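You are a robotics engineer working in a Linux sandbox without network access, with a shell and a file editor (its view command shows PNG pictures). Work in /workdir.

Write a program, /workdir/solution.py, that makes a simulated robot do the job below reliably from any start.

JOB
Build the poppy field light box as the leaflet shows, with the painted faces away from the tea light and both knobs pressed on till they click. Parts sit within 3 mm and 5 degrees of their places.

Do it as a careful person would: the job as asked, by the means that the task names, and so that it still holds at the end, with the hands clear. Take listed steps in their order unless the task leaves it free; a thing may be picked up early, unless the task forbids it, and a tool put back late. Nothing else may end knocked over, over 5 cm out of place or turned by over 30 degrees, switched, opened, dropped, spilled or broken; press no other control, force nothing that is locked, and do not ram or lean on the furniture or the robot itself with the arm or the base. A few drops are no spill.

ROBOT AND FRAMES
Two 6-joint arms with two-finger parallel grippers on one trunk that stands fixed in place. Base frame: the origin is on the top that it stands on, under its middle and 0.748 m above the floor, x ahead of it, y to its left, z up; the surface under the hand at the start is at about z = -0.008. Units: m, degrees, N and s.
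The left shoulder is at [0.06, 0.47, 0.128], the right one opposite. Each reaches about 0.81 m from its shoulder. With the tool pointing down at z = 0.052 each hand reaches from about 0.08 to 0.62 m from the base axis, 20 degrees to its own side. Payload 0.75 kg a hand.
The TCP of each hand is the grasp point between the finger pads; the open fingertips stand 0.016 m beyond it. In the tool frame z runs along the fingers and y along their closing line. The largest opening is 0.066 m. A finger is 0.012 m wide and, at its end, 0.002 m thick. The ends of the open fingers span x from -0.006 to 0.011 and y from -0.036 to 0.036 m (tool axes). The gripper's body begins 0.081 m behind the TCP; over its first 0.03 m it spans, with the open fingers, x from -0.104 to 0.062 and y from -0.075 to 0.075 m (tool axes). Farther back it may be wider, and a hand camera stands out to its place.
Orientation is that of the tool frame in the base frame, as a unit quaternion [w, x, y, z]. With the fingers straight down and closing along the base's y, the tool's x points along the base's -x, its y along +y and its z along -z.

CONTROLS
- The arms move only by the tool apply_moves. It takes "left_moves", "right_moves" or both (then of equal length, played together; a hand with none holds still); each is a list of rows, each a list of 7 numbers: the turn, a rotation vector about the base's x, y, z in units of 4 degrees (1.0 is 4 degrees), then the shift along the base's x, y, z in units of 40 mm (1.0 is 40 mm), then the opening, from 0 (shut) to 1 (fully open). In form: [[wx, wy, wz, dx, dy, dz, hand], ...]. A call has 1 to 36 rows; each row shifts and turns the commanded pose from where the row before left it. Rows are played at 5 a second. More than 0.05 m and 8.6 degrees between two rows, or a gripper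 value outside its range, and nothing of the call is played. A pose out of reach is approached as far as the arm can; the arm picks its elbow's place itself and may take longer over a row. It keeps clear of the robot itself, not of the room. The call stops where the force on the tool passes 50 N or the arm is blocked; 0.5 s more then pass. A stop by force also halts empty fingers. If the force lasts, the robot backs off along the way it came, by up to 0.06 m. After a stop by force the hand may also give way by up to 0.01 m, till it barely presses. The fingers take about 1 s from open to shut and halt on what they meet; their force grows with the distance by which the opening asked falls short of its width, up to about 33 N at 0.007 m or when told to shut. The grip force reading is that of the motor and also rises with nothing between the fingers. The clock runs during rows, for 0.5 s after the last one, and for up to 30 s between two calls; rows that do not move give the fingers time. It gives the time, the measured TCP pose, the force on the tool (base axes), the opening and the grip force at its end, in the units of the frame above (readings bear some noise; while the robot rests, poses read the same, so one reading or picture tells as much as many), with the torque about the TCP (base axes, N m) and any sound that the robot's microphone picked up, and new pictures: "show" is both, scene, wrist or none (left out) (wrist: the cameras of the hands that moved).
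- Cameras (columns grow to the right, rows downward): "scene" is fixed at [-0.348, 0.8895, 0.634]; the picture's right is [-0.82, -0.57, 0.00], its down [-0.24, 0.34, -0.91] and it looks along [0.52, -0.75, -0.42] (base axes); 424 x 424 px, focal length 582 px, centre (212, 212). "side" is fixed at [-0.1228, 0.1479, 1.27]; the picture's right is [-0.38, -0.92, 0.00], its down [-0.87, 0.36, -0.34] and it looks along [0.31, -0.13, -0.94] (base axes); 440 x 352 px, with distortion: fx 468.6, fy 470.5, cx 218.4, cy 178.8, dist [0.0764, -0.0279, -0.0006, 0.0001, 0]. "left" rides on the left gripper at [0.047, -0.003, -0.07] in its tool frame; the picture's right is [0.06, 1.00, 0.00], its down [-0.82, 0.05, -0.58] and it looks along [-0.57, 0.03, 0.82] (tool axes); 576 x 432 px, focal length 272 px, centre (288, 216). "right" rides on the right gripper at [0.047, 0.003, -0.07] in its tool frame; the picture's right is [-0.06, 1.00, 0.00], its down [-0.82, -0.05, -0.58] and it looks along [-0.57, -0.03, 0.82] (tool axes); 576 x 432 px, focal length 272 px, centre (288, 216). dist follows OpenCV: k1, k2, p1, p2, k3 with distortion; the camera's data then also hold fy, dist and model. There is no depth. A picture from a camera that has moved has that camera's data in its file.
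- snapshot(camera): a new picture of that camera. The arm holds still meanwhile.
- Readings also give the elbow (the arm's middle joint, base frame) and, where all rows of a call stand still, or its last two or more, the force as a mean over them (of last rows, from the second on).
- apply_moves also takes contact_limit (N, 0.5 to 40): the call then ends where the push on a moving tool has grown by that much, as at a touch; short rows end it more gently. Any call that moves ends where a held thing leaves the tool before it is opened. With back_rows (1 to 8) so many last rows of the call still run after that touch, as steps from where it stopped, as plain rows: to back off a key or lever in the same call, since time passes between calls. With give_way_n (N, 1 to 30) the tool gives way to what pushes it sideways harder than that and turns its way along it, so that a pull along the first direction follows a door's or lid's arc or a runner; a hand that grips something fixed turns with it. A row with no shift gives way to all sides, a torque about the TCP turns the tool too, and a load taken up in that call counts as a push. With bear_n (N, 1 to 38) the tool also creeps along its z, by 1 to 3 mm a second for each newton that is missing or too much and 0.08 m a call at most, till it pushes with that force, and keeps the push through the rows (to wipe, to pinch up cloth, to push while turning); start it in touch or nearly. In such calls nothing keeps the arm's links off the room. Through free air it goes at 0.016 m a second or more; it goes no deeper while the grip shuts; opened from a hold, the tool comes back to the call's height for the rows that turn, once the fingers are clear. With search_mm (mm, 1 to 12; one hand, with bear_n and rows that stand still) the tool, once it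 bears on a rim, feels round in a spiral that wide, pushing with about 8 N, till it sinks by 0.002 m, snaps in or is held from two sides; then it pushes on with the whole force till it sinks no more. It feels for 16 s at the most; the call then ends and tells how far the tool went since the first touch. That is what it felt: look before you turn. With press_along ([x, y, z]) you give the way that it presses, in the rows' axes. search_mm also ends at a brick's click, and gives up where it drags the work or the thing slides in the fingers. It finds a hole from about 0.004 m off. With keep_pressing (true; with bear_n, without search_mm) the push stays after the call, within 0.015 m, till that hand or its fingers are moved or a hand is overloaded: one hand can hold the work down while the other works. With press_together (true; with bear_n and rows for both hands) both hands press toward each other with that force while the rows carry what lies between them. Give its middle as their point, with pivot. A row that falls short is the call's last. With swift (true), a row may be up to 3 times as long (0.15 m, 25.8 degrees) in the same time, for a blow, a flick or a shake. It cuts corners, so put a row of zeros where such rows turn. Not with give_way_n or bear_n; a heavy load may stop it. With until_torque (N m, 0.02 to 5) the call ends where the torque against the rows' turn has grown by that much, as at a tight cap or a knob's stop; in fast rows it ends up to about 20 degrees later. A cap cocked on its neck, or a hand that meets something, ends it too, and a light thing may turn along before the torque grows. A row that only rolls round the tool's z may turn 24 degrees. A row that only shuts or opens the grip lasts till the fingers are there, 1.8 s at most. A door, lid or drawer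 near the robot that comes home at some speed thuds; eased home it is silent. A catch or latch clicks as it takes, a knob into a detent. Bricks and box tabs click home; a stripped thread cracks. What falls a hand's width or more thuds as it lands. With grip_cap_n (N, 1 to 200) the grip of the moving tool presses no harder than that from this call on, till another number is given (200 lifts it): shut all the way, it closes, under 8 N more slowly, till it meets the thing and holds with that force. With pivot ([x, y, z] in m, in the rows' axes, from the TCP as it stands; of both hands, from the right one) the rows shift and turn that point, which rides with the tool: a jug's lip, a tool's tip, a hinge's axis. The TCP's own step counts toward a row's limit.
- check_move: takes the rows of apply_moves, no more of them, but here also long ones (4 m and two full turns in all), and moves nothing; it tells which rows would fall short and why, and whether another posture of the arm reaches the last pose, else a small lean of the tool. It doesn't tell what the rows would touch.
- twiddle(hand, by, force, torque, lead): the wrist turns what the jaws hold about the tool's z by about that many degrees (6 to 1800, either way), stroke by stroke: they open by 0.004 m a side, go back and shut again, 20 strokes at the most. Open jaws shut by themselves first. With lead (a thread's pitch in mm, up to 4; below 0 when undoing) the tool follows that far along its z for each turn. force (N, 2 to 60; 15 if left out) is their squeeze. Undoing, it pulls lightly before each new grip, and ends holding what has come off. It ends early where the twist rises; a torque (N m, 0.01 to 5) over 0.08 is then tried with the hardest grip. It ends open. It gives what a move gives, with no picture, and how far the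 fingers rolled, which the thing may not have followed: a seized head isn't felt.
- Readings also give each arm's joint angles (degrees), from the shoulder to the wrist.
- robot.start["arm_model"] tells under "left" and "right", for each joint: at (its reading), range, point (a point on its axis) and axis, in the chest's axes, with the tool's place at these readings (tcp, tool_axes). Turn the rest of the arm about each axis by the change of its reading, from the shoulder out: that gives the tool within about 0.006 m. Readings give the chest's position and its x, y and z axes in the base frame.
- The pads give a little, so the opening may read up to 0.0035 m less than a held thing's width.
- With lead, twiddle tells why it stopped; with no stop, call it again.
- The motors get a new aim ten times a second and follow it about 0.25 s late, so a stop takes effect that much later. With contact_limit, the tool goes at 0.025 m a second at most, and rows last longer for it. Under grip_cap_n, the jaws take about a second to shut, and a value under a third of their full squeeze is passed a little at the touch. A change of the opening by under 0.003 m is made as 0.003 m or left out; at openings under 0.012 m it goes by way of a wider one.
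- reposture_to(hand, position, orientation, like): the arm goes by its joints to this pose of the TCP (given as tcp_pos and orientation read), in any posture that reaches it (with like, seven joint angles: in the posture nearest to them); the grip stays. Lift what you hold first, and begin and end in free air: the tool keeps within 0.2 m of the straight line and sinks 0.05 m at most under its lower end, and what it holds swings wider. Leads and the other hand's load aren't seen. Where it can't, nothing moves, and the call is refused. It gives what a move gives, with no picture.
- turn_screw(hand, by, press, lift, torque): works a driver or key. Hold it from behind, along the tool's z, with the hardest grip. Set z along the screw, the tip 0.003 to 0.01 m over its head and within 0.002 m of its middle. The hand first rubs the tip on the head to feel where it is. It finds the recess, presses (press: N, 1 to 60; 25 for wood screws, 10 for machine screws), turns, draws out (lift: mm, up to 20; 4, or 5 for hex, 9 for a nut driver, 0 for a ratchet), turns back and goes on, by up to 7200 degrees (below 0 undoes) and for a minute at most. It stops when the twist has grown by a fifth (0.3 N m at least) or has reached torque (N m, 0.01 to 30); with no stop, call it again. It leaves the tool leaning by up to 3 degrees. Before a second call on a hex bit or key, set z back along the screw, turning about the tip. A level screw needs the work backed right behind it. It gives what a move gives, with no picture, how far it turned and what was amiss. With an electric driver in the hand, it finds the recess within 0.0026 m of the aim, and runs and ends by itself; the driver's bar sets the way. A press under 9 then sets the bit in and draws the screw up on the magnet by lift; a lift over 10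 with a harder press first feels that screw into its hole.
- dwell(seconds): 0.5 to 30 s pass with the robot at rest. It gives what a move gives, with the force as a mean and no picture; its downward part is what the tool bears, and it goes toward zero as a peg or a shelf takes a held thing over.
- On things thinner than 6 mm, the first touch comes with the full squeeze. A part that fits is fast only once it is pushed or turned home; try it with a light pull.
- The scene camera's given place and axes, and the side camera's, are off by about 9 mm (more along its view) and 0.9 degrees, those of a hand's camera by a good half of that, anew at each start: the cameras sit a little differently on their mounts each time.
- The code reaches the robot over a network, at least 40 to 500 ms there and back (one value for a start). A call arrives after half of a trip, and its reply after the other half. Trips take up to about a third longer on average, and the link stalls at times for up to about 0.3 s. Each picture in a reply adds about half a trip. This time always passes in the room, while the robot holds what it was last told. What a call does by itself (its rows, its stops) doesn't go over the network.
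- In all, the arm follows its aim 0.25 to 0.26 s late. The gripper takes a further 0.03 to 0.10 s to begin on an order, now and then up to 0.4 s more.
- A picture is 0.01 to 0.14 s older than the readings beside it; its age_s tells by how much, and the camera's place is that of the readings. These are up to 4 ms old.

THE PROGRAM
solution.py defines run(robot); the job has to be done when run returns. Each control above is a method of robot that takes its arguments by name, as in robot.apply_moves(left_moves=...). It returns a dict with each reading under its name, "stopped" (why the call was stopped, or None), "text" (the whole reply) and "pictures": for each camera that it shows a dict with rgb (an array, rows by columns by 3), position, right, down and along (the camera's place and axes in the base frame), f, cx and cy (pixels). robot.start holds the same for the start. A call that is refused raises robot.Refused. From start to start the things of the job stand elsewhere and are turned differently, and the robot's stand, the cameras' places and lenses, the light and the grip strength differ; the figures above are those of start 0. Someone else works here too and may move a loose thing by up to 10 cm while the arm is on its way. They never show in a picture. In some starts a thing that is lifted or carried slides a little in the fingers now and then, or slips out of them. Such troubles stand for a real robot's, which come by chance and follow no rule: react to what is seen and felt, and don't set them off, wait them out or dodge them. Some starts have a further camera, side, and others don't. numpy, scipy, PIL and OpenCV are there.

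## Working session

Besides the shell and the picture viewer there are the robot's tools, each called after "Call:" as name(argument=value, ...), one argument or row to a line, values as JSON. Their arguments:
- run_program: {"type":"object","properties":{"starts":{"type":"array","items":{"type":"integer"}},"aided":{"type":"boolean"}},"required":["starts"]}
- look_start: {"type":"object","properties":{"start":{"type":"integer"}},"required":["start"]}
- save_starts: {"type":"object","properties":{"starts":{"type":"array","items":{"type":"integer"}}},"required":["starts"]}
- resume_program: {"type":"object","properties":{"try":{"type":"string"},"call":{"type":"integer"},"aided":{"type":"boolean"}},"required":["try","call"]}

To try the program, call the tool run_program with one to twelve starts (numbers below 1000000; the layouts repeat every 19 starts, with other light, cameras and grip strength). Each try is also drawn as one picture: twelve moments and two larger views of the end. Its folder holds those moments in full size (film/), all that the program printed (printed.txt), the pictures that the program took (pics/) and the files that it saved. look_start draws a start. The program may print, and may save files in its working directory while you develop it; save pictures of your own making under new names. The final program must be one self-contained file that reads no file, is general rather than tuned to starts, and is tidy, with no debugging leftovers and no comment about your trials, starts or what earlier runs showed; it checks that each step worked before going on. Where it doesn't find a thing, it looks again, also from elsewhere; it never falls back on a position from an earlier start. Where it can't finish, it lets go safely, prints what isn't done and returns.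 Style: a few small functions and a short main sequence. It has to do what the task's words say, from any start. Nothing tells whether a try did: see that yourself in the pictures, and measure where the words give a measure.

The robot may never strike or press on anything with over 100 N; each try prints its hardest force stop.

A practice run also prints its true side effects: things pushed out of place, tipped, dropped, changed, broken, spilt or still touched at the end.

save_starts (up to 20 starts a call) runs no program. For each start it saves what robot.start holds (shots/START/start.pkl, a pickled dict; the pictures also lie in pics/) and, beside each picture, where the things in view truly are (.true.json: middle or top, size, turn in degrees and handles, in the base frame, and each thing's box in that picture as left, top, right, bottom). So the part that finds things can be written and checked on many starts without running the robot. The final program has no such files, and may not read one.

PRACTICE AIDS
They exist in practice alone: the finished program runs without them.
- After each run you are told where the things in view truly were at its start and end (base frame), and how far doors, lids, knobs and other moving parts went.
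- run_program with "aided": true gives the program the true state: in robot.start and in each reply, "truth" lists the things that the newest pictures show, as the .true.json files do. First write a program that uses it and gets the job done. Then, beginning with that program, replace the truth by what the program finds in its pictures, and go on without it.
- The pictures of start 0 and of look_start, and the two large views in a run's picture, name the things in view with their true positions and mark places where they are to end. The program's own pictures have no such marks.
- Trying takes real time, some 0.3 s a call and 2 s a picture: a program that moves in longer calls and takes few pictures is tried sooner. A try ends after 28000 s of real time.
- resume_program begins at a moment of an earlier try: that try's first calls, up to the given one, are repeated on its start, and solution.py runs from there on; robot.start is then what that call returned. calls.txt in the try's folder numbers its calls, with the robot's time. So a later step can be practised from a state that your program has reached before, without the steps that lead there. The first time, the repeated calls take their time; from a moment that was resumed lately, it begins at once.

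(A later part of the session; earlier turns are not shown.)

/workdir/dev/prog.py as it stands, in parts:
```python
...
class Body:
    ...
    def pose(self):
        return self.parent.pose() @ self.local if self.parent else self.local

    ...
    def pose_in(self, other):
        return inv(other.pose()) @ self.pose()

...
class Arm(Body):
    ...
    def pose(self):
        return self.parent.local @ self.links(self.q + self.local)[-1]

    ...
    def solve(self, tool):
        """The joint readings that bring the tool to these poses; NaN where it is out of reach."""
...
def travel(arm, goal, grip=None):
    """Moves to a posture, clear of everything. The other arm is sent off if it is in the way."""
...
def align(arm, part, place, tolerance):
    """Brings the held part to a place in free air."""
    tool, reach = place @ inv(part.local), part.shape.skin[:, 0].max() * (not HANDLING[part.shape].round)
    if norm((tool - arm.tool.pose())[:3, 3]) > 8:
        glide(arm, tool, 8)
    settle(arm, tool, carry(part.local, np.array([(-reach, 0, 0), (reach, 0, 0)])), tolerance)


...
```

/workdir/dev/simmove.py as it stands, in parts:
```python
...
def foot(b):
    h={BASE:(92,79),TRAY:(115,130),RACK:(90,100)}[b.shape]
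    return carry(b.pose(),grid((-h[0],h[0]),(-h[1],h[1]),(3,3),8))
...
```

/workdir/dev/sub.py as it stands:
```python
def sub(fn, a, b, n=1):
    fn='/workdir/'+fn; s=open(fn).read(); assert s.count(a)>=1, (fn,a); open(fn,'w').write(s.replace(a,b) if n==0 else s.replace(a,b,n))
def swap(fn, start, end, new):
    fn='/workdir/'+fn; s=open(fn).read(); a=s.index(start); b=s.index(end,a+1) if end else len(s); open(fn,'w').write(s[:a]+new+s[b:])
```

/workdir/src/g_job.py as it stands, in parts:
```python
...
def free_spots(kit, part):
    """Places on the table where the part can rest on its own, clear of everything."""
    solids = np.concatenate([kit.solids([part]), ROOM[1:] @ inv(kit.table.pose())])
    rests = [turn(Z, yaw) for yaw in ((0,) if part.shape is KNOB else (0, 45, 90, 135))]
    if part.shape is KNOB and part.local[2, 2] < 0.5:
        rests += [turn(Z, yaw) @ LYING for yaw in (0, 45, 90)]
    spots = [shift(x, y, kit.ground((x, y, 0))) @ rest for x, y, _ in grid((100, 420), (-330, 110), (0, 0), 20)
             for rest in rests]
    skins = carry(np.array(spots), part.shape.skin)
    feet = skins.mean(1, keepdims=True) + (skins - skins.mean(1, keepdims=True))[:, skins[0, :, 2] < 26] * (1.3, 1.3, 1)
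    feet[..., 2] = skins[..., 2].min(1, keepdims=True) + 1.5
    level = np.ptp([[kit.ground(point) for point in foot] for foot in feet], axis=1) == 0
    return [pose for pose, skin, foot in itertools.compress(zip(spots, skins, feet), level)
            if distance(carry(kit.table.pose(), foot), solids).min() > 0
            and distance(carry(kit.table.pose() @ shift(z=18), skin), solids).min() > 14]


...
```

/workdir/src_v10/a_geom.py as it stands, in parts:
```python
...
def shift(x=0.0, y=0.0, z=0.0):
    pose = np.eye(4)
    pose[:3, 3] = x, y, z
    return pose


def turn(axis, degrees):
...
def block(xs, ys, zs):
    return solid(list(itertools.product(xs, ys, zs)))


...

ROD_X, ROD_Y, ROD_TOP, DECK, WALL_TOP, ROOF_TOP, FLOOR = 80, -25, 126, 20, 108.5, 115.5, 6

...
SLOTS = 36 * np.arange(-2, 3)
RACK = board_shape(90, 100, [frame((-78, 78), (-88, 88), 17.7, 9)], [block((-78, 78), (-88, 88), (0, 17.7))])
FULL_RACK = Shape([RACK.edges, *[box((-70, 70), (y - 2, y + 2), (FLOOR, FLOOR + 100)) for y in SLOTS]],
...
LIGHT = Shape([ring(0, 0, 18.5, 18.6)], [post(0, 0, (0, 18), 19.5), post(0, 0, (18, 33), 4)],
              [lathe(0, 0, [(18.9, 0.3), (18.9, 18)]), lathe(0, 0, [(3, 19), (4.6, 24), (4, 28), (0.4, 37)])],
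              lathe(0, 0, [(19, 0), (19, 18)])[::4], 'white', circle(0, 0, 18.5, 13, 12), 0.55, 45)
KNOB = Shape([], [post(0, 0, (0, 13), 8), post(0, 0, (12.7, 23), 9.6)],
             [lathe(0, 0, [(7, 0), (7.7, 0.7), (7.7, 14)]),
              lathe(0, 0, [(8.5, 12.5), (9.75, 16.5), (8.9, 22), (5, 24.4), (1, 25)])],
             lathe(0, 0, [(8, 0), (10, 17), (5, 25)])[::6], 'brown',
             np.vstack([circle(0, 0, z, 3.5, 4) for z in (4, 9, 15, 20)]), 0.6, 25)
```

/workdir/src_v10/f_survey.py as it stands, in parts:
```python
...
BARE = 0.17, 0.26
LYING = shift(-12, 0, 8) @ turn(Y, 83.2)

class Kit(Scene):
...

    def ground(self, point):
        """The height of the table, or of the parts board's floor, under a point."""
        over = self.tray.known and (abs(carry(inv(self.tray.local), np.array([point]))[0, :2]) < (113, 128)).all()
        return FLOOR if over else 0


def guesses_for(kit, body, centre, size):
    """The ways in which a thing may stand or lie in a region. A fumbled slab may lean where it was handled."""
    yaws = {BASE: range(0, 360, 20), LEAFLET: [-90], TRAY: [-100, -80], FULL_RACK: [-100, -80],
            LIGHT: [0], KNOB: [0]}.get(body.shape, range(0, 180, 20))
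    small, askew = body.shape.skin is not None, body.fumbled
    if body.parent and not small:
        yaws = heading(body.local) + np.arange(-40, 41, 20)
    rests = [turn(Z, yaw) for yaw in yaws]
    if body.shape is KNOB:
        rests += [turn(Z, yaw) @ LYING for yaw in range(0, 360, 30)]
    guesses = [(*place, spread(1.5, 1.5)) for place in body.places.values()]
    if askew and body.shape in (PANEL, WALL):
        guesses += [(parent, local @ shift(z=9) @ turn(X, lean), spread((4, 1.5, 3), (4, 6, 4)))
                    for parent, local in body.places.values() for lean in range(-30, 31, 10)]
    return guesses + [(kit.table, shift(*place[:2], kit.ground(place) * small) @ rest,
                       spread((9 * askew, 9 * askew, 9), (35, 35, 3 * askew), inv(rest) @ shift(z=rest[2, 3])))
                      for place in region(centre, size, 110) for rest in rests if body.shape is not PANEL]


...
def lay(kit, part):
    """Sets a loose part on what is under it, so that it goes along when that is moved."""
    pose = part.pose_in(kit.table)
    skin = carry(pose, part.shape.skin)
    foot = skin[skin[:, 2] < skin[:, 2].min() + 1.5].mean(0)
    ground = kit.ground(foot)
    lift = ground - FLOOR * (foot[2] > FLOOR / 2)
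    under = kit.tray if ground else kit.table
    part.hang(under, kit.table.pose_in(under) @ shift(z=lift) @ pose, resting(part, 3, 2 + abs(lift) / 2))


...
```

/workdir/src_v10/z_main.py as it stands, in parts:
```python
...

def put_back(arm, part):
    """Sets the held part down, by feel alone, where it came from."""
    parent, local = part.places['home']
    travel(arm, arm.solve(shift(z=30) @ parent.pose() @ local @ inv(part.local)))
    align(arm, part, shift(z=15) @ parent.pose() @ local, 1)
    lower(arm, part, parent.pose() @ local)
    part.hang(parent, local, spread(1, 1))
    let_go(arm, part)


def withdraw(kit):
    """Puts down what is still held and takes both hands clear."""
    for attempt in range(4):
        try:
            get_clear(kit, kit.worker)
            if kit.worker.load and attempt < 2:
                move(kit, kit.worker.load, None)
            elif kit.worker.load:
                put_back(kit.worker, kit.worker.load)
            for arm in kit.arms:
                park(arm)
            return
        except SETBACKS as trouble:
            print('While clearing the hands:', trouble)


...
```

Call:
run_program(
  starts=[465417,170956,451758,871678,149299,34483],
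  aided=true,
)

```text
start 465417: the program ran to its end; ended at 1488 s after 491 calls; force stops 0; side effects: none; picture: runs/045_start465417/film.png
truly, at the start (base frame, m): grooved base middle [0.271, 0.036, 0.053], turned -95.0 degrees; green grass panel middle [0.243, 0.245, 0.046], turned -84.0 degrees; red poppy panel middle [0.136, 0.233, 0.046], turned -84.0 degrees; yellow wheat panel middle [0.279, 0.248, 0.046], turned -84.0 degrees; purple hill panel middle [0.207, 0.241, 0.046], turned -84.0 degrees; blue sky panel middle [0.172, 0.237, 0.046], turned -84.0 degrees; side wall middle [0.334, -0.118, 0.041], turned -84.0 degrees; side wall middle [0.339, -0.17, 0.041], turned -84.0 degrees; case roof middle [0.207, -0.214, 0.009], turned -84.0 degrees; electric tea light middle [0.378, -0.223, 0.015], turned 0.0 degrees; dark wooden knob middle [0.312, -0.231, 0.009], turned -84.0 degrees; dark wooden knob middle [0.304, -0.292, 0.006], turned -129.0 degrees; light box leaflet middle [0.495, 0.046, 0.123], turned -83.0 degrees; cut-out board middle [0.207, 0.241, -0.001], turned -84.0 degrees; case parts board middle [0.275, -0.207, -0.002], turned -84.0 degrees; napkin middle [0.393, -0.407, 0.018], its own corners [[0.4, -0.326, -0.008], [0.495, -0.446, -0.002], [0.369, -0.512, -0.01], [0.258, -0.375, -0.009]], 31% lying open
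truly, at the end (base frame, m): grooved base middle [0.271, 0.036, 0.053], turned -94.0 degrees; green grass panel middle [0.206, 0.041, 0.048], turned -95.0 degrees; red poppy panel middle [0.226, 0.04, 0.048], turned -94.0 degrees; yellow wheat panel middle [0.246, 0.037, 0.048], turned -94.0 degrees; purple hill panel middle [0.266, 0.036, 0.048], turned -95.0 degrees; side wall middle [0.253, 0.118, 0.055], turned 85.0 degrees; side wall middle [0.24, -0.042, 0.055], turned -95.0 degrees; case roof middle [0.247, 0.037, 0.111], turned 86.0 degrees; electric tea light middle [0.325, 0.032, 0.017], turned -93.0 degrees; dark wooden knob middle [0.252, 0.118, 0.119], turned 25.0 degrees; dark wooden knob middle [0.24, -0.042, 0.119], turned -32.0 degrees; napkin middle [0.393, -0.407, 0.018], its own corners [[0.4, -0.326, -0.008], [0.495, -0.446, -0.002], [0.369, -0.512, -0.01], [0.258, -0.375, -0.009]], 31% lying open; yellow t-shirt middle [0.278, 0.473, 0.012], its own corners (two of the hem, then the upper outer ends) [[0.255, 0.422, -0.008], [0.219, 0.479, -0.008], [0.244, 0.517, -0.009], [0.353, 0.401, -0.009]], the middle of its top edge [0.267, 0.501, 0.02], 29% lying open; case parts board middle [0.274, -0.207, -0.002], turned -84.0 degrees; cut-out board middle [0.208, 0.241, -0.001], turned -84.0 degrees; light box leaflet middle [0.495, 0.046, 0.123], turned -83.0 degrees
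RESULT te0.7 bl1.0 pu0.3 ye0.7 re0.9 gr0.5 si1.6 si0.9 ro1.2 kn1.2 kn1.1  clicks 2
calls 491 pics 124 sim 1486 real 1672 cpu 97

start 170956: the program ran to its end; ended at 3756 s after 1018 calls; force stops 0; side effects: none; picture: runs/045_start170956/film.png
truly, at the start (base frame, m): grooved base middle [0.272, 0.019, 0.058], turned -173.0 degrees; green grass panel middle [0.287, 0.223, 0.051], turned -92.0 degrees; red poppy panel middle [0.179, 0.226, 0.051], turned -92.0 degrees; yellow wheat panel middle [0.323, 0.222, 0.051], turned -92.0 degrees; purple hill panel middle [0.251, 0.224, 0.051], turned -92.0 degrees; blue sky panel middle [0.215, 0.225, 0.051], turned -92.0 degrees; side wall middle [0.328, -0.148, 0.045], turned -92.0 degrees; side wall middle [0.327, -0.2, 0.045], turned -92.0 degrees; case roof middle [0.19, -0.226, 0.013], turned -92.0 degrees; electric tea light middle [0.324, -0.27, 0.019], turned 46.0 degrees; dark wooden knob middle [0.329, -0.326, 0.01], turned 21.0 degrees; dark wooden knob middle [0.266, -0.317, 0.01], turned -143.0 degrees; case parts board middle [0.258, -0.228, 0.003], turned -92.0 degrees; light box leaflet middle [0.511, 0.022, 0.127], turned -91.0 degrees; cut-out board middle [0.251, 0.224, 0.004], turned -92.0 degrees; napkin middle [0.348, -0.442, 0.022], its own corners [[0.367, -0.363, -0.003], [0.445, -0.494, 0.002], [0.311, -0.543, -0.005], [0.219, -0.393, -0.005]], 31% lying open
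truly, at the end (base frame, m): grooved base middle [0.264, -0.02, 0.058], turned -177.0 degrees; green grass panel middle [0.26, 0.045, 0.053], turned -177.0 degrees; red poppy panel middle [0.261, 0.025, 0.053], turned -177.0 degrees; yellow wheat panel middle [0.264, 0.005, 0.053], turned -177.0 degrees; purple hill panel middle [0.263, -0.015, 0.053], turned -177.0 degrees; blue sky panel middle [0.264, -0.035, 0.053], turned -177.0 degrees; side wall middle [0.343, 0.009, 0.059], turned 3.0 degrees; side wall middle [0.183, 0.001, 0.059], turned -177.0 degrees; case roof middle [0.264, 0.004, 0.116], turned 3.0 degrees; electric tea light middle [0.268, -0.073, 0.021], turned -107.0 degrees; dark wooden knob middle [0.329, -0.327, 0.01], turned 21.0 degrees; dark wooden knob middle [0.329, -0.017, 0.12], turned 33.0 degrees; napkin middle [0.348, -0.442, 0.022], its own corners [[0.367, -0.363, -0.003], [0.445, -0.494, 0.002], [0.311, -0.543, -0.005], [0.219, -0.393, -0.005]], 31% lying open; yellow t-shirt middle [0.351, 0.445, 0.017], its own corners (two of the hem, then the upper outer ends) [[0.322, 0.398, -0.004], [0.294, 0.459, -0.004], [0.323, 0.493, -0.004], [0.417, 0.364, -0.004]], the middle of its top edge [0.344, 0.474, 0.025], 29% lying open; cut-out board middle [0.251, 0.224, 0.004], turned -92.0 degrees; case parts board middle [0.258, -0.229, 0.003], turned -91.0 degrees
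line 1623, in install
    raise Trouble(f'the {part.name} is not fitted ({why}), nor are the parts after it')
prog.Trouble: the knob is not fitted (the knob was not found), nor are the parts after it

RESULT te2.2 bl0.8 pu0.7 ye1.3 re0.6 gr0.6 si0.5 si0.4 ro1.6 kn29.6/81 kn147.3/81  clicks 0
calls 1018 pics 351 sim 3754 real 4104 cpu 882

start 451758: the program ran to its end; ended at 1658 s after 510 calls; force stops 0; side effects: none; picture: runs/045_start451758/film.png
truly, at the start (base frame, m): grooved base middle [0.279, 0.036, 0.061], turned -101.0 degrees; green grass panel middle [0.32, 0.262, 0.054], turned -90.0 degrees; red poppy panel middle [0.212, 0.261, 0.054], turned -90.0 degrees; yellow wheat panel middle [0.356, 0.262, 0.054], turned -90.0 degrees; purple hill panel middle [0.284, 0.261, 0.054], turned -90.0 degrees; blue sky panel middle [0.248, 0.261, 0.054], turned -90.0 degrees; side wall middle [0.371, -0.121, 0.048], turned -89.0 degrees; side wall middle [0.371, -0.173, 0.048], turned -89.0 degrees; case roof middle [0.236, -0.204, 0.016], turned -89.0 degrees; electric tea light middle [0.376, -0.293, 0.022], turned -166.0 degrees; dark wooden knob middle [0.326, -0.209, 0.013], turned 110.0 degrees; dark wooden knob middle [0.327, -0.303, 0.013], turned -4.0 degrees; case parts board middle [0.304, -0.203, 0.006], turned -89.0 degrees; light box leaflet middle [0.546, 0.036, 0.131], turned -89.0 degrees; cut-out board middle [0.284, 0.261, 0.007], turned -90.0 degrees; napkin middle [0.402, -0.414, 0.025], its own corners [[0.417, -0.334, 0.0], [0.5, -0.462, 0.005], [0.368, -0.516, -0.002], [0.27, -0.37, -0.001]], 31% lying open
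truly, at the end (base frame, m): grooved base middle [0.278, 0.036, 0.061], turned -101.0 degrees; green grass panel middle [0.214, 0.048, 0.056], turned -101.0 degrees; blue sky panel middle [0.293, 0.033, 0.056], turned -101.0 degrees; side wall middle [0.268, 0.119, 0.062], turned 79.0 degrees; side wall middle [0.239, -0.039, 0.062], turned 79.0 degrees; case roof middle [0.254, 0.041, 0.119], turned -101.0 degrees; electric tea light middle [0.331, 0.026, 0.024], turned -92.0 degrees; dark wooden knob middle [0.031, 0.052, 0.007], turned 176.0 degrees; dark wooden knob middle [0.327, -0.307, 0.013], turned -67.0 degrees; napkin middle [0.402, -0.414, 0.025], its own corners [[0.417, -0.334, 0.0], [0.5, -0.462, 0.005], [0.368, -0.516, -0.002], [0.27, -0.37, -0.001]], 31% lying open; cut-out board middle [0.284, 0.261, 0.007], turned -90.0 degrees; yellow t-shirt middle [0.371, 0.472, 0.02], its own corners (two of the hem, then the upper outer ends) [[0.344, 0.425, -0.001], [0.313, 0.485, 0.0], [0.342, 0.52, -0.001], [0.44, 0.394, -0.001]], the middle of its top edge [0.363, 0.501, 0.028], 29% lying open; case parts board middle [0.303, -0.204, 0.006], turned -89.0 degrees; light box leaflet middle [0.546, 0.036, 0.131], turned -89.0 degrees
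install
    raise Trouble(f'the {part.name} is not fitted ({why}), nor are the parts after it')
prog.Trouble: the knob is not fitted (no way to take the knob to its place), nor are the parts after it

RESULT te1.7 bl0.3 pu0.1 ye0.6 re0.6 gr0.4 si0.8 si1.5 ro0.6 kn274.2/82 kn255.2/82  clicks 0
calls 510 pics 140 sim 1658 real 1919 cpu 289

start 871678: the program ran to its end; ended at 2751 s after 833 calls; force stops 0; side effects: none; picture: runs/045_start871678/film.png
truly, at the start (base frame, m): grooved base middle [0.249, -0.006, 0.059], turned -108.0 degrees; green grass panel middle [0.401, 0.203, 0.053], turned -92.0 degrees; red poppy panel middle [0.293, 0.206, 0.053], turned -92.0 degrees; yellow wheat panel middle [0.437, 0.201, 0.053], turned -92.0 degrees; purple hill panel middle [0.365, 0.204, 0.053], turned -92.0 degrees; blue sky panel middle [0.329, 0.205, 0.053], turned -92.0 degrees; side wall middle [0.414, -0.178, 0.047], turned -95.0 degrees; side wall middle [0.409, -0.23, 0.047], turned -95.0 degrees; case roof middle [0.271, -0.248, 0.015], turned -95.0 degrees; electric tea light middle [0.422, -0.275, 0.021], turned 158.0 degrees; dark wooden knob middle [0.37, -0.285, 0.015], turned -95.0 degrees; dark wooden knob middle [0.385, -0.356, 0.012], turned -22.0 degrees; cut-out board middle [0.365, 0.204, 0.006], turned -92.0 degrees; case parts board middle [0.339, -0.254, 0.005], turned -95.0 degrees; light box leaflet middle [0.602, -0.038, 0.129], turned -95.0 degrees; yellow t-shirt middle [0.474, 0.412, 0.019], its own corners (two of the hem, then the upper outer ends) [[0.442, 0.367, -0.002], [0.418, 0.43, -0.002], [0.449, 0.462, -0.003], [0.534, 0.327, -0.002]], the middle of its top edge [0.469, 0.442, 0.026], 29%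 lying open
truly, at the end (base frame, m): grooved base middle [0.25, -0.003, 0.059], turned -108.0 degrees; green grass panel middle [0.189, 0.017, 0.055], turned -108.0 degrees; red poppy panel middle [0.207, 0.01, 0.055], turned -108.0 degrees; yellow wheat panel middle [0.226, 0.004, 0.055], turned -108.0 degrees; blue sky panel middle [0.264, -0.008, 0.055], turned -108.0 degrees; side wall middle [0.251, 0.08, 0.061], turned -108.0 degrees; side wall middle [0.201, -0.072, 0.061], turned 72.0 degrees; case roof middle [0.227, 0.004, 0.118], turned -108.0 degrees; electric tea light middle [0.301, -0.021, 0.023], turned -124.0 degrees; dark wooden knob middle [0.359, 0.178, 0.024], turned 146.0 degrees; dark wooden knob middle [0.384, -0.36, 0.012], turned -92.0 degrees; case parts board middle [0.339, -0.254, 0.005], turned -95.0 degrees; napkin middle [0.416, -0.473, 0.024], its own corners [[0.439, -0.395, -0.001], [0.509, -0.531, 0.004], [0.372, -0.572, -0.003], [0.289, -0.416, -0.003]], 31% lying open; yellow t-shirt middle [0.474, 0.412, 0.019], its own corners (two of the hem, then the upper outer ends) [[0.442, 0.367, -0.002], [0.418, 0.43, -0.002], [0.449, 0.462, -0.003], [0.534, 0.327, -0.002]], the middle of its top edge [0.469, 0.442, 0.026], 29% lying open; cut-out board middle [0.364, 0.204, 0.006], turned -92.0 degrees; light box leaflet middle [0.602, -0.038, 0.129], turned -95.0 degrees
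line 1623, in install
    raise Trouble(f'the {part.name} is not fitted ({why}), nor are the parts after it')
prog.Trouble: the knob is not fitted (the knob was not found), nor are the parts after it

RESULT te1.5 bl1.1 pu1.1 ye1.3 re1.4 gr1.3 si1.1 si1.1 ro1.5 kn176.4/80 kn311.4/80  clicks 0
calls 833 pics 289 sim 2750 real 3090 cpu 704

start 149299: the program ran to its end; ended at 1521 s after 483 calls; force stops 0; side effects: none; picture: runs/045_start149299/film.png
truly, at the start (base frame, m): grooved base middle [0.308, 0.006, 0.059], turned -84.0 degrees; green grass panel middle [0.344, 0.223, 0.052], turned -87.0 degrees; red poppy panel middle [0.236, 0.218, 0.052], turned -87.0 degrees; yellow wheat panel middle [0.38, 0.225, 0.052], turned -87.0 degrees; purple hill panel middle [0.308, 0.221, 0.052], turned -87.0 degrees; blue sky panel middle [0.272, 0.219, 0.052], turned -87.0 degrees; side wall middle [0.421, -0.139, 0.046], turned -84.0 degrees; side wall middle [0.426, -0.191, 0.046], turned -84.0 degrees; case roof middle [0.294, -0.234, 0.014], turned -84.0 degrees; electric tea light middle [0.474, -0.292, 0.02], turned -74.0 degrees; dark wooden knob middle [0.398, -0.252, 0.014], turned -84.0 degrees; dark wooden knob middle [0.403, -0.305, 0.014], turned -84.0 degrees; cut-out board middle [0.308, 0.221, 0.005], turned -87.0 degrees; light box leaflet middle [0.579, 0.061, 0.128], turned -85.0 degrees; case parts board middle [0.361, -0.227, 0.004], turned -84.0 degrees; napkin middle [0.478, -0.428, 0.023], its own corners [[0.486, -0.348, -0.002], [0.58, -0.468, 0.003], [0.453, -0.533, -0.004], [0.343, -0.396, -0.004]], 31% lying open
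truly, at the end (base frame, m): grooved base middle [0.308, 0.006, 0.059], turned -84.0 degrees; green grass panel middle [0.344, 0.223, 0.052], turned -87.0 degrees; red poppy panel middle [0.236, 0.218, 0.052], turned -87.0 degrees; yellow wheat panel middle [0.38, 0.225, 0.052], turned -87.0 degrees; purple hill panel middle [0.308, 0.221, 0.052], turned -87.0 degrees; blue sky panel middle [0.272, 0.22, 0.052], turned -87.0 degrees; side wall middle [0.421, -0.139, 0.046], turned -84.0 degrees; side wall middle [0.426, -0.191, 0.046], turned -84.0 degrees; case roof middle [0.294, -0.234, 0.014], turned -84.0 degrees; electric tea light middle [0.365, 0.108, 0.015], turned -5.0 degrees; dark wooden knob middle [0.398, -0.252, 0.014], turned -84.0 degrees; dark wooden knob middle [0.403, -0.305, 0.014], turned -84.0 degrees; yellow t-shirt middle [0.369, 0.452, 0.018], its own corners (two of the hem, then the upper outer ends) [[0.346, 0.402, -0.003], [0.31, 0.459, -0.003], [0.335, 0.497, -0.003], [0.444, 0.38, -0.003]], the middle of its top edge [0.359, 0.48, 0.026], 29% lying open; napkin middle [0.478, -0.428, 0.023], its own corners [[0.486, -0.348, -0.002], [0.58, -0.468, 0.003], [0.453, -0.533, -0.004], [0.343, -0.396, -0.004]], 31% lying open; case parts board middle [0.361, -0.227, 0.004], turned -84.0 degrees; cut-out board middle [0.308, 0.221, 0.005], turned -87.0 degrees
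 in install
    raise Trouble(f'the {part.name} is not fitted ({why}), nor are the parts after it')
prog.Trouble: the tea light is not fitted (the tea light was not found), nor are the parts after it

RESULT te96.8/88 bl218.5 pu215.6 ye241.9 re218.4 gr245.4 si266.2 si144.6 ro259.0 kn373.5 kn233.1  clicks 0
calls 483 pics 206 sim 1520 real 1416 cpu 199

start 34483: the program ran to its end; ended at 1888 s after 778 calls; force stops 2, the hardest at 63 N; side effects: scene knob1 is still touched; picture: runs/045_start34483/film.png
truly, at the start (base frame, m): grooved base middle [0.293, -0.039, 0.059], turned -95.0 degrees; green grass panel middle [0.342, 0.179, 0.053], turned -89.0 degrees; red poppy panel middle [0.234, 0.177, 0.053], turned -89.0 degrees; yellow wheat panel middle [0.378, 0.18, 0.053], turned -89.0 degrees; purple hill panel middle [0.306, 0.178, 0.053], turned -89.0 degrees; blue sky panel middle [0.27, 0.178, 0.053], turned -89.0 degrees; side wall middle [0.389, -0.191, 0.047], turned -89.0 degrees; side wall middle [0.39, -0.243, 0.047], turned -89.0 degrees; case roof middle [0.254, -0.275, 0.015], turned -89.0 degrees; electric tea light middle [0.417, -0.327, 0.021], turned -89.0 degrees; dark wooden knob middle [0.356, -0.301, 0.015], turned -89.0 degrees; dark wooden knob middle [0.355, -0.36, 0.012], turned -110.0 degrees; case parts board middle [0.322, -0.274, 0.005], turned -89.0 degrees; cut-out board middle [0.306, 0.178, 0.006], turned -89.0 degrees; light box leaflet middle [0.563, -0.033, 0.129], turned -89.0 degrees; napkin middle [0.421, -0.484, 0.024], its own corners [[0.436, -0.404, -0.001], [0.52, -0.532, 0.004], [0.388, -0.587, -0.003], [0.29, -0.44, -0.003]], 31% lying open
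truly, at the end (base frame, m): grooved base middle [0.295, -0.035, 0.059], turned -95.0 degrees; green grass panel middle [0.231, -0.029, 0.055], turned -95.0 degrees; red poppy panel middle [0.251, -0.031, 0.055], turned -95.0 degrees; yellow wheat panel middle [0.271, -0.032, 0.055], turned -95.0 degrees; purple hill panel middle [0.29, -0.035, 0.055], turned -95.0 degrees; side wall middle [0.277, 0.046, 0.061], turned -96.0 degrees; side wall middle [0.263, -0.113, 0.061], turned -95.0 degrees; case roof middle [0.271, -0.034, 0.118], turned 85.0 degrees; electric tea light middle [0.349, -0.04, 0.023], turned -44.0 degrees; dark wooden knob middle [0.278, 0.047, 0.125], turned -80.0 degrees; dark wooden knob middle [0.354, -0.332, 0.015], turned 101.0 degrees; case parts board middle [0.32, -0.275, 0.005], turned -89.0 degrees; napkin middle [0.421, -0.484, 0.024], its own corners [[0.436, -0.404, -0.001], [0.52, -0.532, 0.004], [0.388, -0.587, -0.003], [0.29, -0.44, -0.003]], 30% lying open; light box leaflet middle [0.563, -0.033, 0.129], turned -89.0 degrees; cut-out board middle [0.306, 0.178, 0.006], turned -89.0 degrees
 in install
    raise Trouble(f'the {part.name} is not fitted ({why}), nor are the parts after it')
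prog.Trouble: the knob is not fitted (the knob is not seen in the hand), nor are the parts after it

While clearing the hands: the knob is not seen in the hand
While clearing the hands: the knob is not seen in the hand
While clearing the hands: the right arm stopped: stopped in row 4 (right hand): the force on the tool passed its limit at 61 N (the readings are from after the stop); the commanded pose is now the measured one
While clearing the hands: the right arm stopped: stopped in row 4 (right hand): the force on the tool passed its limit at 63 N (the readings are from after the stop); the commanded pose is now the measured one
RESULT te0.7 bl1.0 pu1.1 ye1.6 re1.3 gr1.3 si1.2 si0.9 ro1.8 kn1.4 kn160.2  clicks 1
calls 778 pics 195 sim 1888 real 2392 cpu 143
```

```bash
cd /workdir; for d in runs/045_*; do echo == $d; grep -h "SLIP\|STRETCH\|TROUBLE\|^STEP [019]" $d/dev.txt | sed 's/TROUBLE [0-9]*//' | cut -c1-80 | uniq -c | sed 's/^ *//' | tr '\n' ';'; echo; done
```

```text
== runs/045_start149299
1 STRETCH [ 70.2  49.3  11.7   0.1 113.9   0.3];1 STRETCH [24.7 -5.  85.1  0.1 99.9 -0.5];1 STEP 0 c47 tea light;1 SLIP c55 tea light in base [141. 125. 157.];1    injected slip;3    the tea light has moved;3    the tea light was not found;1    the tea light has moved;4    the tea light was not found;1    the tea light has moved;2    the tea light was not found;1    the tea light is not fitted (the tea light was not found), nor are the parts ;
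== runs/045_start170956
1 STRETCH [ 70.1  47.7  14.2  -0.3 113.   -0.2];1 STRETCH [25.2 -4.8 84.9  0.1 99.9  0.3];1 STEP 0 c58 tea light;1 SLIP c65 tea light in base [-16. 297. 152.];1    injected slip;1 STEP 1 c95 blue panel;1    the red panel is not seen in the hand;1 SLIP c374 roof in base [ 38.  88. 177.];1    injected slip;1    the roof was not found;1    the roof has moved;1    the base has moved;1 STEP 9 c501 knob;1 SLIP c518 knob in base [-83. -23. 133.];1    injected slip;14    the knob was not found;1    the knob is not fitted (the knob was not found), nor are the parts after it;
== runs/045_start34483
1 STRETCH [ 70.   47.7  14.3   0.4 112.5   0. ];1 STRETCH [25.  -5.  85.  -0.3 99.9 -0. ];1 STEP 0 c50 tea light;1 SLIP c66 tea light in base [ 1. 55. 21.];1    injected slip;1 STEP 1 c112 blue panel;1 SLIP c347 roof in base [  1. -25. 149.];1    injected slip;1 STEP 9 c357 knob;1 SLIP c365 knob in base [ 24.  49. 163.];1    injected slip;1    the knob was missed;1 STEP 10 c429 knob;1 SLIP c437 knob in base [325.  91.  38.];1    injected slip;1    the knob has moved;1    the knob does not go in;1    the knob is not seen in the hand;1    the knob does not go in;1    the knob is not seen in the hand;2    the knob does not go in;4    the knob is not seen in the hand;1    the knob is not fitted (the knob is not seen in the hand), nor are the parts ;2    the knob is not seen in the hand;2    the right arm stopped: stopped in row 4 (right hand): the force on the tool p;
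== runs/045_start451758
1 STRETCH [ 70.1  47.1  14.9   0.2 111.8  -0.1];1 STRETCH [25.  -5.2 85.3 -0.2 99.8  0.1];1 STEP 0 c48 tea light;1 SLIP c64 tea light in base [ 1. 50. 23.];1    injected slip;1 STEP 1 c99 blue panel;1 SLIP c363 roof in base [  0. -25. 122.];1    injected slip;1 STEP 9 c390 knob;1 SLIP c409 knob in base [-82. -29. 136.];1    injected slip;1    the knob has moved;5    no way to take the knob to its place;1    the knob has moved;2    no way to take the knob to its place;1    the knob has moved;2    no way to take the knob to its place;1    the knob has moved;1    no way to take the knob to its place;1    the knob is not fitted (no way to take the knob to its place), nor are the pa;
== runs/045_start465417
1 STRETCH [ 70.1  45.5  18.6  -0.2 110.6  -0.1];1 STRETCH [25.1 -5.1 85.   0.1 99.9  0.1];1 STEP 0 c54 tea light;1 SLIP c61 tea light in base [251. 128. 157.];1    injected slip;1 STEP 1 c91 blue panel;1    the red panel does not go in;1 SLIP c404 roof in base [ -0. -25. 147.];1    injected slip;1 STEP 9 c412 knob;1 SLIP c429 knob in base [-80. -30. 131.];1    injected slip;1 STEP 10 c450 knob;1 SLIP c463 knob in base [ 82. -27. 145.];1    injected slip;
== runs/045_start871678
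1 STRETCH [ 70.1  47.5  14.6   0.1 112.5  -0.1];1 STRETCH [25.  -4.9 85.1 -0.  99.9  0.1];1 STEP 0 c47 tea light;1 SLIP c64 tea light in base [ 0. 57. 25.];1    injected slip;1 STEP 1 c99 blue panel;1 SLIP c357 roof in base [ -0. -24. 116.];1    injected slip;1 STEP 9 c381 knob;1 SLIP c397 knob in base [-80. -23. 132.];1    injected slip;3    the knob was not found;3    the knob has moved;3    the knob was not found;1    no way to take the knob to its place;1    the knob has moved;1    the knob was not found;1    the knob has moved;1    the knob was not found;1    the knob is not fitted (the knob was not found), nor are the parts after it;
```

```bash
cd /workdir && sed -n '/^STEP 10/,$p' runs/045_start34483/dev.txt | grep -v "settle\|travel\|BIAS" | cut -c1-150 | head -60
```

```text
STEP 10 c429 knob
PLAN c429 knob right tilt 33/50 base [ 80. -25. 116.]
  ev298 c432 r  ok  parts board [ 325.4 -270.6    0. ] yaw -88.5 tilt 0.0 match 0.99 on table n [53] S0 0.1s
  ev299 c432 r  ok  knob [98.4 29.9 14. ] yaw 155.8 tilt 83.2 match 0.80 on parts board n [36] S0 0.1s
 squeeze c435 0 -> 18.0 F 32.0
SLIP c437 knob in base [325.  91.  38.]
  TROUBLE 439 injected slip
 squeeze c440 0 -> 0.0 F 23.7
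  MOVED c443 dark wooden kn [ 2. 25.  3.] at [ 360. -334.   15.] yaw 60.0 tilt 151
  ev300 c443 r  ok  parts board [ 325.2 -271.     0. ] yaw -88.4 tilt 0.0 match 0.98 on table n [205] S0 0.1s
  ev301 c443 r G53 ok  knob [ 367.5 -316.1   13.5] yaw -86.3 tilt 85.8 match 0.74 on table n [38] S0 2.1s
  ev302 c443 r  ok  knob [46.3 40.9 13.2] yaw 2.7 tilt 85.9 match 0.74 on parts board n [38] S0 0.1s
PLAN c443 knob right tilt 26/60 base [ 80. -25. 116.]
  ev303 c445 r  BAD knob [46.3 40.9 13.2] yaw 2.7 tilt 85.9 match 0.47 on parts board n [39] S0 0.2s
  ev304 c445 r G14 ok  knob [ 366.6 -333.4    2.7] yaw -1.2 tilt 2.1 match 0.67 on table n [28] S0 1.1s
  ev305 c445 r  ok  knob [63.7 39.3  3. ] yaw 87.2 tilt 2.5 match 0.69 on parts board n [28] S0 0.2s
  TROUBLE 445 the knob has moved
PLAN c446 knob right tilt 3/0 base [ 80. -25. 116.]
  ev306 c448 r  ok  parts board [ 325.2 -271.4    0. ] yaw -88.4 tilt 0.0 match 0.89 on table n [43] S0 0.1s
  ev307 c448 r  ok  parts board [ 324.9 -272.1    0. ] yaw -88.4 tilt 0.0 match 0.91 on table n [43] S0 0.1s
  ev308 c448 r  ok  knob [61.9 39.1  0.8] yaw 87.2 tilt 1.9 match 0.68 on parts board n [20] S0 0.1s
 squeeze c451 0 -> 18.0 F 32.0
  ev309 c456 l  ok  base [296.3 -36.3  -0. ] yaw -95.0 tilt 0.0 match 0.82 on table n [123] S0 0.2s
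  ev310 c456 l  ok  base [296.  -36.2  -0. ] yaw -95.1 tilt 0.0 match 0.82 on table n [123] S0 0.1s
  ev311 c456 l  ok  knob [ 0.7  0.2 23.3] yaw -179.9 tilt 179.8 match 0.70 on right tool n [19] S0 0.0s
  ev312 c456 l  ok  knob [ 0.5  0.2 22.4] yaw 180.0 tilt 179.3 match 0.69 on right tool n [19] S0 0.0s
  ev313 c456 l  BAD knob [-0.4 -0.  28.2] yaw -179.8 tilt 179.8 match 0.57 on right tool n [22] S0 0.0s
 measure c456 in base [ 80.8 -26.  161. ] in tool [ 0.7  0.2 23.3]
 lower c456 z154.5 err [0.  1.3 6.6] [-0.  -0.3  0.4]
 lower c457 z132.0 err [-1.1  0.4  0.6] [-0.1  0.1 -0. ]
  ev314 c459 l+r  ok  base [296.4 -36.4  -0. ] yaw -95.1 tilt 0.0 match 0.83 on table n [123, 84] S0 0.3s
  ev315 c459 l+r  ok  base [296.4 -36.4  -0. ] yaw -95.1 tilt 0.0 match 0.83 on table n [123, 84] S0 0.1s
  ev316 c459 l+r  BAD knob [ 1.   0.2 23.1] yaw -179.9 tilt 179.8 match 0.36 on right tool n [19, 24] S0 0.1s
  ev317 c459 l+r  BAD knob [ 1.   0.2 23.1] yaw -179.9 tilt 179.8 match 0.46 on right tool n [19, 24] S0 0.1s
  ev318 c459 l+r  ok  knob [-2.3  1.4 22.1] yaw -178.8 tilt 164.3 match 0.61 on right tool n [17, 24] S0 0.1s
 measure c459 in base [ 78.7 -27.6 133.9] in tool [-2.3  1.4 22.1]
 lower c460 z130.0 err [-0.3  0.4 -0.1] [-0.2 -0.1  0.1]
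 lower c463 z122.0 err [-0.2  0.   5.4] [-0.5 -0.1  0.1]
 NUDGE 3 False
 RETRY
 lower c464 z132.0 err [ 0.  -0.8  0.8] [-0.4 -0.   0.1]
  ev319 c466 l+r  ok  base [296.6 -36.3  -0. ] yaw -94.9 tilt 0.0 match 0.86 on table n [123, 74] S0 0.2s
  ev320 c466 l+r  ok  base [296.6 -36.3  -0. ] yaw -94.9 tilt 0.0 match 0.85 on table n [123, 74] S0 0.1s
  ev321 c466 l+r  BAD knob [-2.3  0.9 22.1] yaw -178.8 tilt 164.3 match 0.57 on right tool n [13, 26] S0 0.1s
  ev322 c466 l+r  BAD knob [-2.3  0.9 22.1] yaw -178.8 tilt 164.3 match 0.58 on right tool n [13, 26] S0 0.1s
  ev323 c466 l+r  ok  knob [-4.3  1.4 19.9] yaw -178.5 tilt 154.0 match 0.64 on right tool n [12, 23] S0 0.1s
 measure c466 in base [ 77.8 -26.3 134.3] in tool [-4.3  1.4 19.9]
 lower c467 z130.0 err [ 0.5  0.1 -1.1] [-0.1 -0.2 -0.2]
 lower c470 z122.0 err [ 0.6 -0.3  6.5] [-0.8 -0.1  0.4]
 NUDGE 3 False
 RETRY
 lower c471 z132.0 err [ 0.7 -1.1  1.8] [-0.7 -0.1  0.2]
  MOVED c472 side wall [0. 2. 0.] at [275.  43.  61.] yaw -96.0 tilt 0
  ev324 c473 l+r  ok  base [296.7 -36.2  -0. ] yaw -95.0 tilt 0.0 match 0.80 on table n [123, 16] S0 0.2s
  ev325 c473 l+r  ok  base [296.8 -36.2  -0. ] yaw -95.0 tilt 0.0 match 0.80 on table n [123, 16] S0 0.1s
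  ev326 c473 l+r  ok  knob [-4.3  1.3 19.4] yaw -178.5 tilt 153.4 match 0.65 on right tool n [10, 23] S0 0.1s
  ev327 c473 l+r  ok  knob [-4.5  1.3 19.2] yaw -178.5 tilt 152.7 match 0.66 on right tool n [10, 23] S0 0.1s
  ev328 c473 l+r  BAD knob [-4.3  1.  19.9] yaw -178.5 tilt 154.0 match 0.52 on right tool n [11, 24] S0 0.1s
 measure c473 in base [ 79.  -25.  134.3] in tool [-4.3  1.3 19.4]
 lower c475 z130.0 err [-0.3 -0.6  0.5] [-0.1  0.1 -0.1]
```

```bash
cd /workdir && sed -n '/^STEP 10/,$p' runs/045_start34483/dev.txt | grep  "measure\|PLAN\|TROUBLE" | cut -c1-110 | tail -28;  tail -32 runs/045_start34483/dev.txt | grep -v VERDICT | cut -c1-150
```

```text
  TROUBLE 662 the knob is not seen in the hand
PLAN c664 knob right tilt 1/2 parts board [66. 39.  7.]
 measure c668 in base [294.4  95.4 153.4] in tool [-1.2 -1.5 27.7]
 measure c671 in base [297.   91.7  24.5] in tool [-0.9 -1.9 27.1]
 measure c675 in base [296.6  91.5   7.7] in tool [-0.9 -1.8 27.6]
PLAN c679 knob right tilt 2/0 base [ 80. -25. 116.]
 measure c691 in base [ 81.2 -23.2 156.7] in tool [-1.5 -1.8 26.4]
  TROUBLE 694 the knob is not seen in the hand
PLAN c696 knob right tilt 0/0 base [ 80. -25. 116.]
 measure c700 in base [ 79.6 -26.6 153.1] in tool [-1.6 -1.9 25.8]
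  TROUBLE 703 the knob is not seen in the hand
PLAN c705 knob right tilt 0/0 base [ 80. -25. 116.]
 measure c708 in base [ 79.7 -23.2 153.4] in tool [-0.3 -1.7 27. ]
 measure c711 in base [ 80.5 -26.  132.9] in tool [-0.8 -1.5 27. ]
 measure c718 in base [ 78.9 -25.2 133.4] in tool [-0.9 -1.7 26.5]
  TROUBLE 727 the knob is not seen in the hand
  TROUBLE 727 the knob is not fitted (the knob is not seen in the hand), nor are the parts after it
PLAN c729 knob right tilt 1/2 parts board [66. 35.  7.]
 measure c734 in base [296.7  89.8 154.3] in tool [-2.9 -2.1 26.9]
 measure c737 in base [302.6  88.9  34.7] in tool [ 1.5 -4.  16.7]
  TROUBLE 747 the knob is not seen in the hand
PLAN c749 knob right tilt 2/2 parts board [66. 35.  7.]
 measure c752 in base [299.8  91.  164. ] in tool [ 3.8 -3.9  6.7]
  TROUBLE 756 the knob is not seen in the hand
   ! 766 ['stopped in row 4 (right hand): the force on the tool passed its limit at 61 N (the readings are fro
  TROUBLE 766 the right arm stopped: stopped in row 4 (right hand): the force on the tool passed its limit at 
   ! 776 ['stopped in row 4 (right hand): the force on the tool passed its limit at 63 N (the readings are fro
  TROUBLE 776 the right arm stopped: stopped in row 4 (right hand): the force on the tool passed its limit at 
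 lower c754 z22.8 err [-0.1  0.6  4.8] [ 0.2 -0.  -0. ]
  ev540 c756 l+r  ok  parts board [ 324.7 -272.1    0. ] yaw -88.4 tilt 0.0 match 0.79 on table n [169, 25] S0 0.2s
  ev541 c756 l+r  ok  parts board [ 324.7 -272.1    0. ] yaw -88.4 tilt 0.0 match 0.79 on table n [169, 25] S0 0.1s
  ev542 c756 l+r  BAD knob [ 3.8 -3.9  6.7] yaw -179.3 tilt 161.2 match 0.38 on right tool n [10, 12] S0 0.1s
  ev543 c756 l+r  BAD knob [ 3.8 -3.9  6.7] yaw -179.3 tilt 161.2 match 0.47 on right tool n [10, 12] S0 0.1s
  ev544 c756 l+r  BAD knob [ 3.8 -3.9  6.7] yaw -179.3 tilt 161.2 match 0.51 on right tool n [10, 12] S0 0.1s
  TROUBLE 756 the knob is not seen in the hand
 squeeze c757 0 -> 15.0 F 32.0
  travel c759 right [ 18.  17. 108.  12.  75. -31.] err [ 0.1 -0.1  0.2 -0.  -0.1 -0.1]
  settle 2.95 in 5
 lower c765 z21.8 err [1.8 0.6 5.3] [ 0.  -0.7 -0.1]
   ! 766 ['stopped in row 4 (right hand): the force on the tool passed its limit at 61 N (the readings are from after the stop); the commanded pose is
  TROUBLE 766 the right arm stopped: stopped in row 4 (right hand): the force on the tool passed its limit at 61 N (the readings are from after the st
 squeeze c767 0 -> 15.3 F 32.3
  travel c769 right [ 17.  16. 108.  12.  75. -31.] err [ 0.  -0.6  0.2  0.2 -0.1 -0.1]
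  settle 3.10 in 5
 lower c775 z21.8 err [ 2.1 -0.3  5.3] [-0.1 -0.8  0. ]
   ! 776 ['stopped in row 4 (right hand): the force on the tool passed its limit at 63 N (the readings are from after the stop); the commanded pose is
  TROUBLE 776 the right arm stopped: stopped in row 4 (right hand): the force on the tool passed its limit at 63 N (the readings are from after the st
RESULT te0.7 bl1.0 pu1.1 ye1.6 re1.3 gr1.3 si1.2 si0.9 ro1.8 kn1.4 kn160.2  clicks 1
calls 778 pics 195 sim 1888 real 2392 cpu 143
```

```bash
cd /workdir/dev && python - <<'E'
from sub import *
swap('src/f_survey.py','    def ground(self, point):','def guesses_for','''    def ground(self, point):
        """The height of what is under a point: a board, the fitted roof or the table."""
        tops = [(self.tray, (113, 128), FLOOR), (self.rack, (78, 88), RACK_TOP)]
        for body, size, top in [(self.roof, (92, 54), ROOF_TOP)] * (self.roof.parent is self.base) + tops:
            if body.known and (abs(self.table.pose_in(body) @ (*point, 1))[:2] < size).all():
                return top
        return 0


''')
sub('src/a_geom.py','ROOF_TOP, FLOOR = 80, -25, 126, 20, 108.5, 115.5, 6','ROOF_TOP, FLOOR, RACK_TOP = 80, -25, 126, 20, 108.5, 115.5, 6, 17.7')
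sub('src/a_geom.py','(-88, 88), 17.7, 9)], [block((-78, 78), (-88, 88), (0, 17.7))]','(-88, 88), RACK_TOP, 9)], [block((-78, 78), (-88, 88), (0, RACK_TOP))]')
sub('src/f_survey.py',"""    lift = ground - FLOOR * (foot[2] > FLOOR / 2)
    under = kit.tray if ground else kit.table
""","""    lift = ground - min((0, FLOOR, RACK_TOP, ROOF_TOP), key=lambda level: abs(level - foot[2]))
    under = kit.tray if ground == FLOOR else kit.table
""")
sub('src/f_survey.py',"LYING = shift(-12, 0, 8) @ turn(Y, 83.2)","LYING = {KNOB: shift(-12, 0, 8) @ turn(Y, 83.2), LIGHT: shift(-12, 0, 19) @ turn(Y, 90)}")
sub('src/f_survey.py',"""    if body.shape is KNOB:
        rests += [turn(Z, yaw) @ LYING for""","""    if body.shape in LYING:
        rests += [turn(Z, yaw) @ LYING[body.shape] for""")
sub('src/g_job.py',"""    if part.shape is KNOB and part.local[2, 2] < 0.5:
        rests += [turn(Z, yaw) @ LYING for""","""    if part.shape in LYING and part.local[2, 2] < 0.5:
        rests += [turn(Z, yaw) @ LYING[part.shape] for""")
sub('src/g_job.py',"""    level = np.ptp([[kit.ground(point) for point in foot] for foot in feet], axis=1) == 0
""","""    level = [{kit.ground(point) for point in foot} in ({0}, {FLOOR}) for foot in feet]
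""")
swap('src/z_main.py','def put_back','    align(','''def put_back(kit, arm, part):
    """Sets the held part down, unseen, where it came from."""
    (parent, local), part.local = part.places['home'], inv(kit.grasp)
    travel(arm, arm.solve(shift(z=30) @ parent.pose() @ local @ kit.grasp))
''')
sub('src/z_main.py','put_back(kit.worker, kit.worker.load)','put_back(kit, kit.worker, kit.worker.load)')
E
cd ..; bash dev/build.sh; cat dev/ev.py; for s in 170956 871678 149299; do sed -n '/^SLIP c.* \(knob\|tea light in base \[141\)/,$p' runs/045_start$s/dev.txt | grep " G[0-9]" | head -8 | cut -c1-130; echo; done
```

```text
"""ev.py run:ev ... : refit and show"""
from wrap import *
from dbg import *
import glob
ims=[]; half=90; refit=True; sc=2; gamma=.7; allb=False
for a in sys.argv[1:]:
    if a[0]=='-':
        if a=='-n': refit=False
        elif a=='-a': allb=True
        elif a[1]=='s': sc=float(a[2:])
        else: half=int(a[1:])
        continue
    r,es=a.split(':')
    for e in es.split(','):
        body,views,guesses,aa,k=load(glob.glob(f'/workdir/runs/*{r}/ev{int(e):03d}.pkl')[0])
        if refit:
            locate(body,views,guesses,0.05)
        print(r,e,say(body,body.parent))
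        for v in views: ims.append(overlay(v,None if allb else [body],sc,(body,half) if half else None,gamma))
montage(ims,'m.png',min(len(ims),max(1,int(1500//ims[0].shape[1]))))
  ev455 c524 r G54 BAD knob [348.1   1.8 135. ] yaw 102.3 tilt 0.2 match 0.00 on table n [40] S0 1.0s
  ev459 c526 r G54 BAD knob [348.1   1.8 135. ] yaw 102.3 tilt 0.2 match 0.00 on table n [39] S0 1.2s
  ev463 c528 r G54 BAD knob [348.1   1.8 135. ] yaw 102.3 tilt 0.2 match 0.19 on table n [33] S0 1.3s
  ev467 c530 r G119 BAD knob [348.1   1.8 135. ] yaw 102.3 tilt 0.2 match 0.00 on table n [39] S0 1.5s
  ev471 c533 r G119 BAD knob [348.1   1.8 135. ] yaw 102.3 tilt 0.2 match 0.28 on table n [34] S0 1.5s
  ev475 c535 r G119 BAD knob [348.1   1.8 135. ] yaw 102.3 tilt 0.2 match 0.04 on table n [35] S0 2.1s
  ev479 c537 r G119 BAD knob [348.1   1.8 135. ] yaw 102.3 tilt 0.2 match 0.38 on table n [0] S0 3.3s
  ev483 c539 r G119 BAD knob [348.1   1.8 135. ] yaw 102.3 tilt 0.2 match 0.43 on table n [23] S0 3.0s

  ev218 c403 l G80 BAD knob [257.   81.3 131.8] yaw -107.8 tilt 0.3 match 0.00 on table n [34] S0 1.9s
  ev223 c405 l G80 BAD knob [257.   81.3 131.8] yaw -107.8 tilt 0.3 match 0.00 on table n [35] S0 1.7s
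  ev227 c407 l G80 BAD knob [257.   81.3 131.8] yaw -107.8 tilt 0.3 match 0.50 on table n [34] S0 1.9s
  ev232 c409 l G119 BAD knob [257.   81.3 131.8] yaw -107.8 tilt 0.3 match 0.42 on table n [37] S0 2.7s
  ev236 c411 l G119 BAD knob [257.   81.3 131.8] yaw -107.8 tilt 0.3 match 0.00 on table n [39] S0 2.9s
  ev240 c413 l G119 BAD knob [257.   81.3 131.8] yaw -107.8 tilt 0.3 match 0.00 on table n [34] S0 3.6s
  ev244 c416 r G119 BAD knob [257.   81.3 131.8] yaw -107.8 tilt 0.3 match 0.03 on table n [0] S0 4.0s
  ev248 c418 r G119 BAD knob [257.   81.3 131.8] yaw -107.8 tilt 0.3 match 0.11 on table n [0] S0 4.7s

  ev060 c60 r G6 BAD tea light [ 442.3 -122.   157.1] yaw 83.9 tilt 5.2 match 0.00 on table n [84] S0 0.2s
  ev069 c62 r G6 BAD tea light [ 442.3 -122.   157.1] yaw 83.9 tilt 5.2 match 0.25 on table n [81] S0 0.3s
  ev077 c65 r G6 BAD tea light [ 442.3 -122.   157.1] yaw 83.9 tilt 5.2 match 0.24 on table n [81] S0 0.3s
  ev085 c67 r G11 BAD tea light [ 442.3 -122.   157.1] yaw 83.9 tilt 5.2 match 0.33 on table n [87] S0 0.4s
  ev091 c69 r G11 BAD tea light [ 442.3 -122.   157.1] yaw 83.9 tilt 5.2 match 0.27 on table n [81] S0 0.5s
  ev100 c71 r G11 BAD tea light [ 442.3 -122.   157.1] yaw 83.9 tilt 5.2 match 0.32 on table n [81] S0 0.4s
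  ev108 c73 r G11 BAD tea light [ 442.3 -122.   157.1] yaw 83.9 tilt 5.2 match 0.36 on table n [0] S0 0.4s
  ev116 c75 r G11 BAD tea light [ 442.3 -122.   157.1] yaw 83.9 tilt 5.2 match 0.00 on table n [0] S0 0.4s
```

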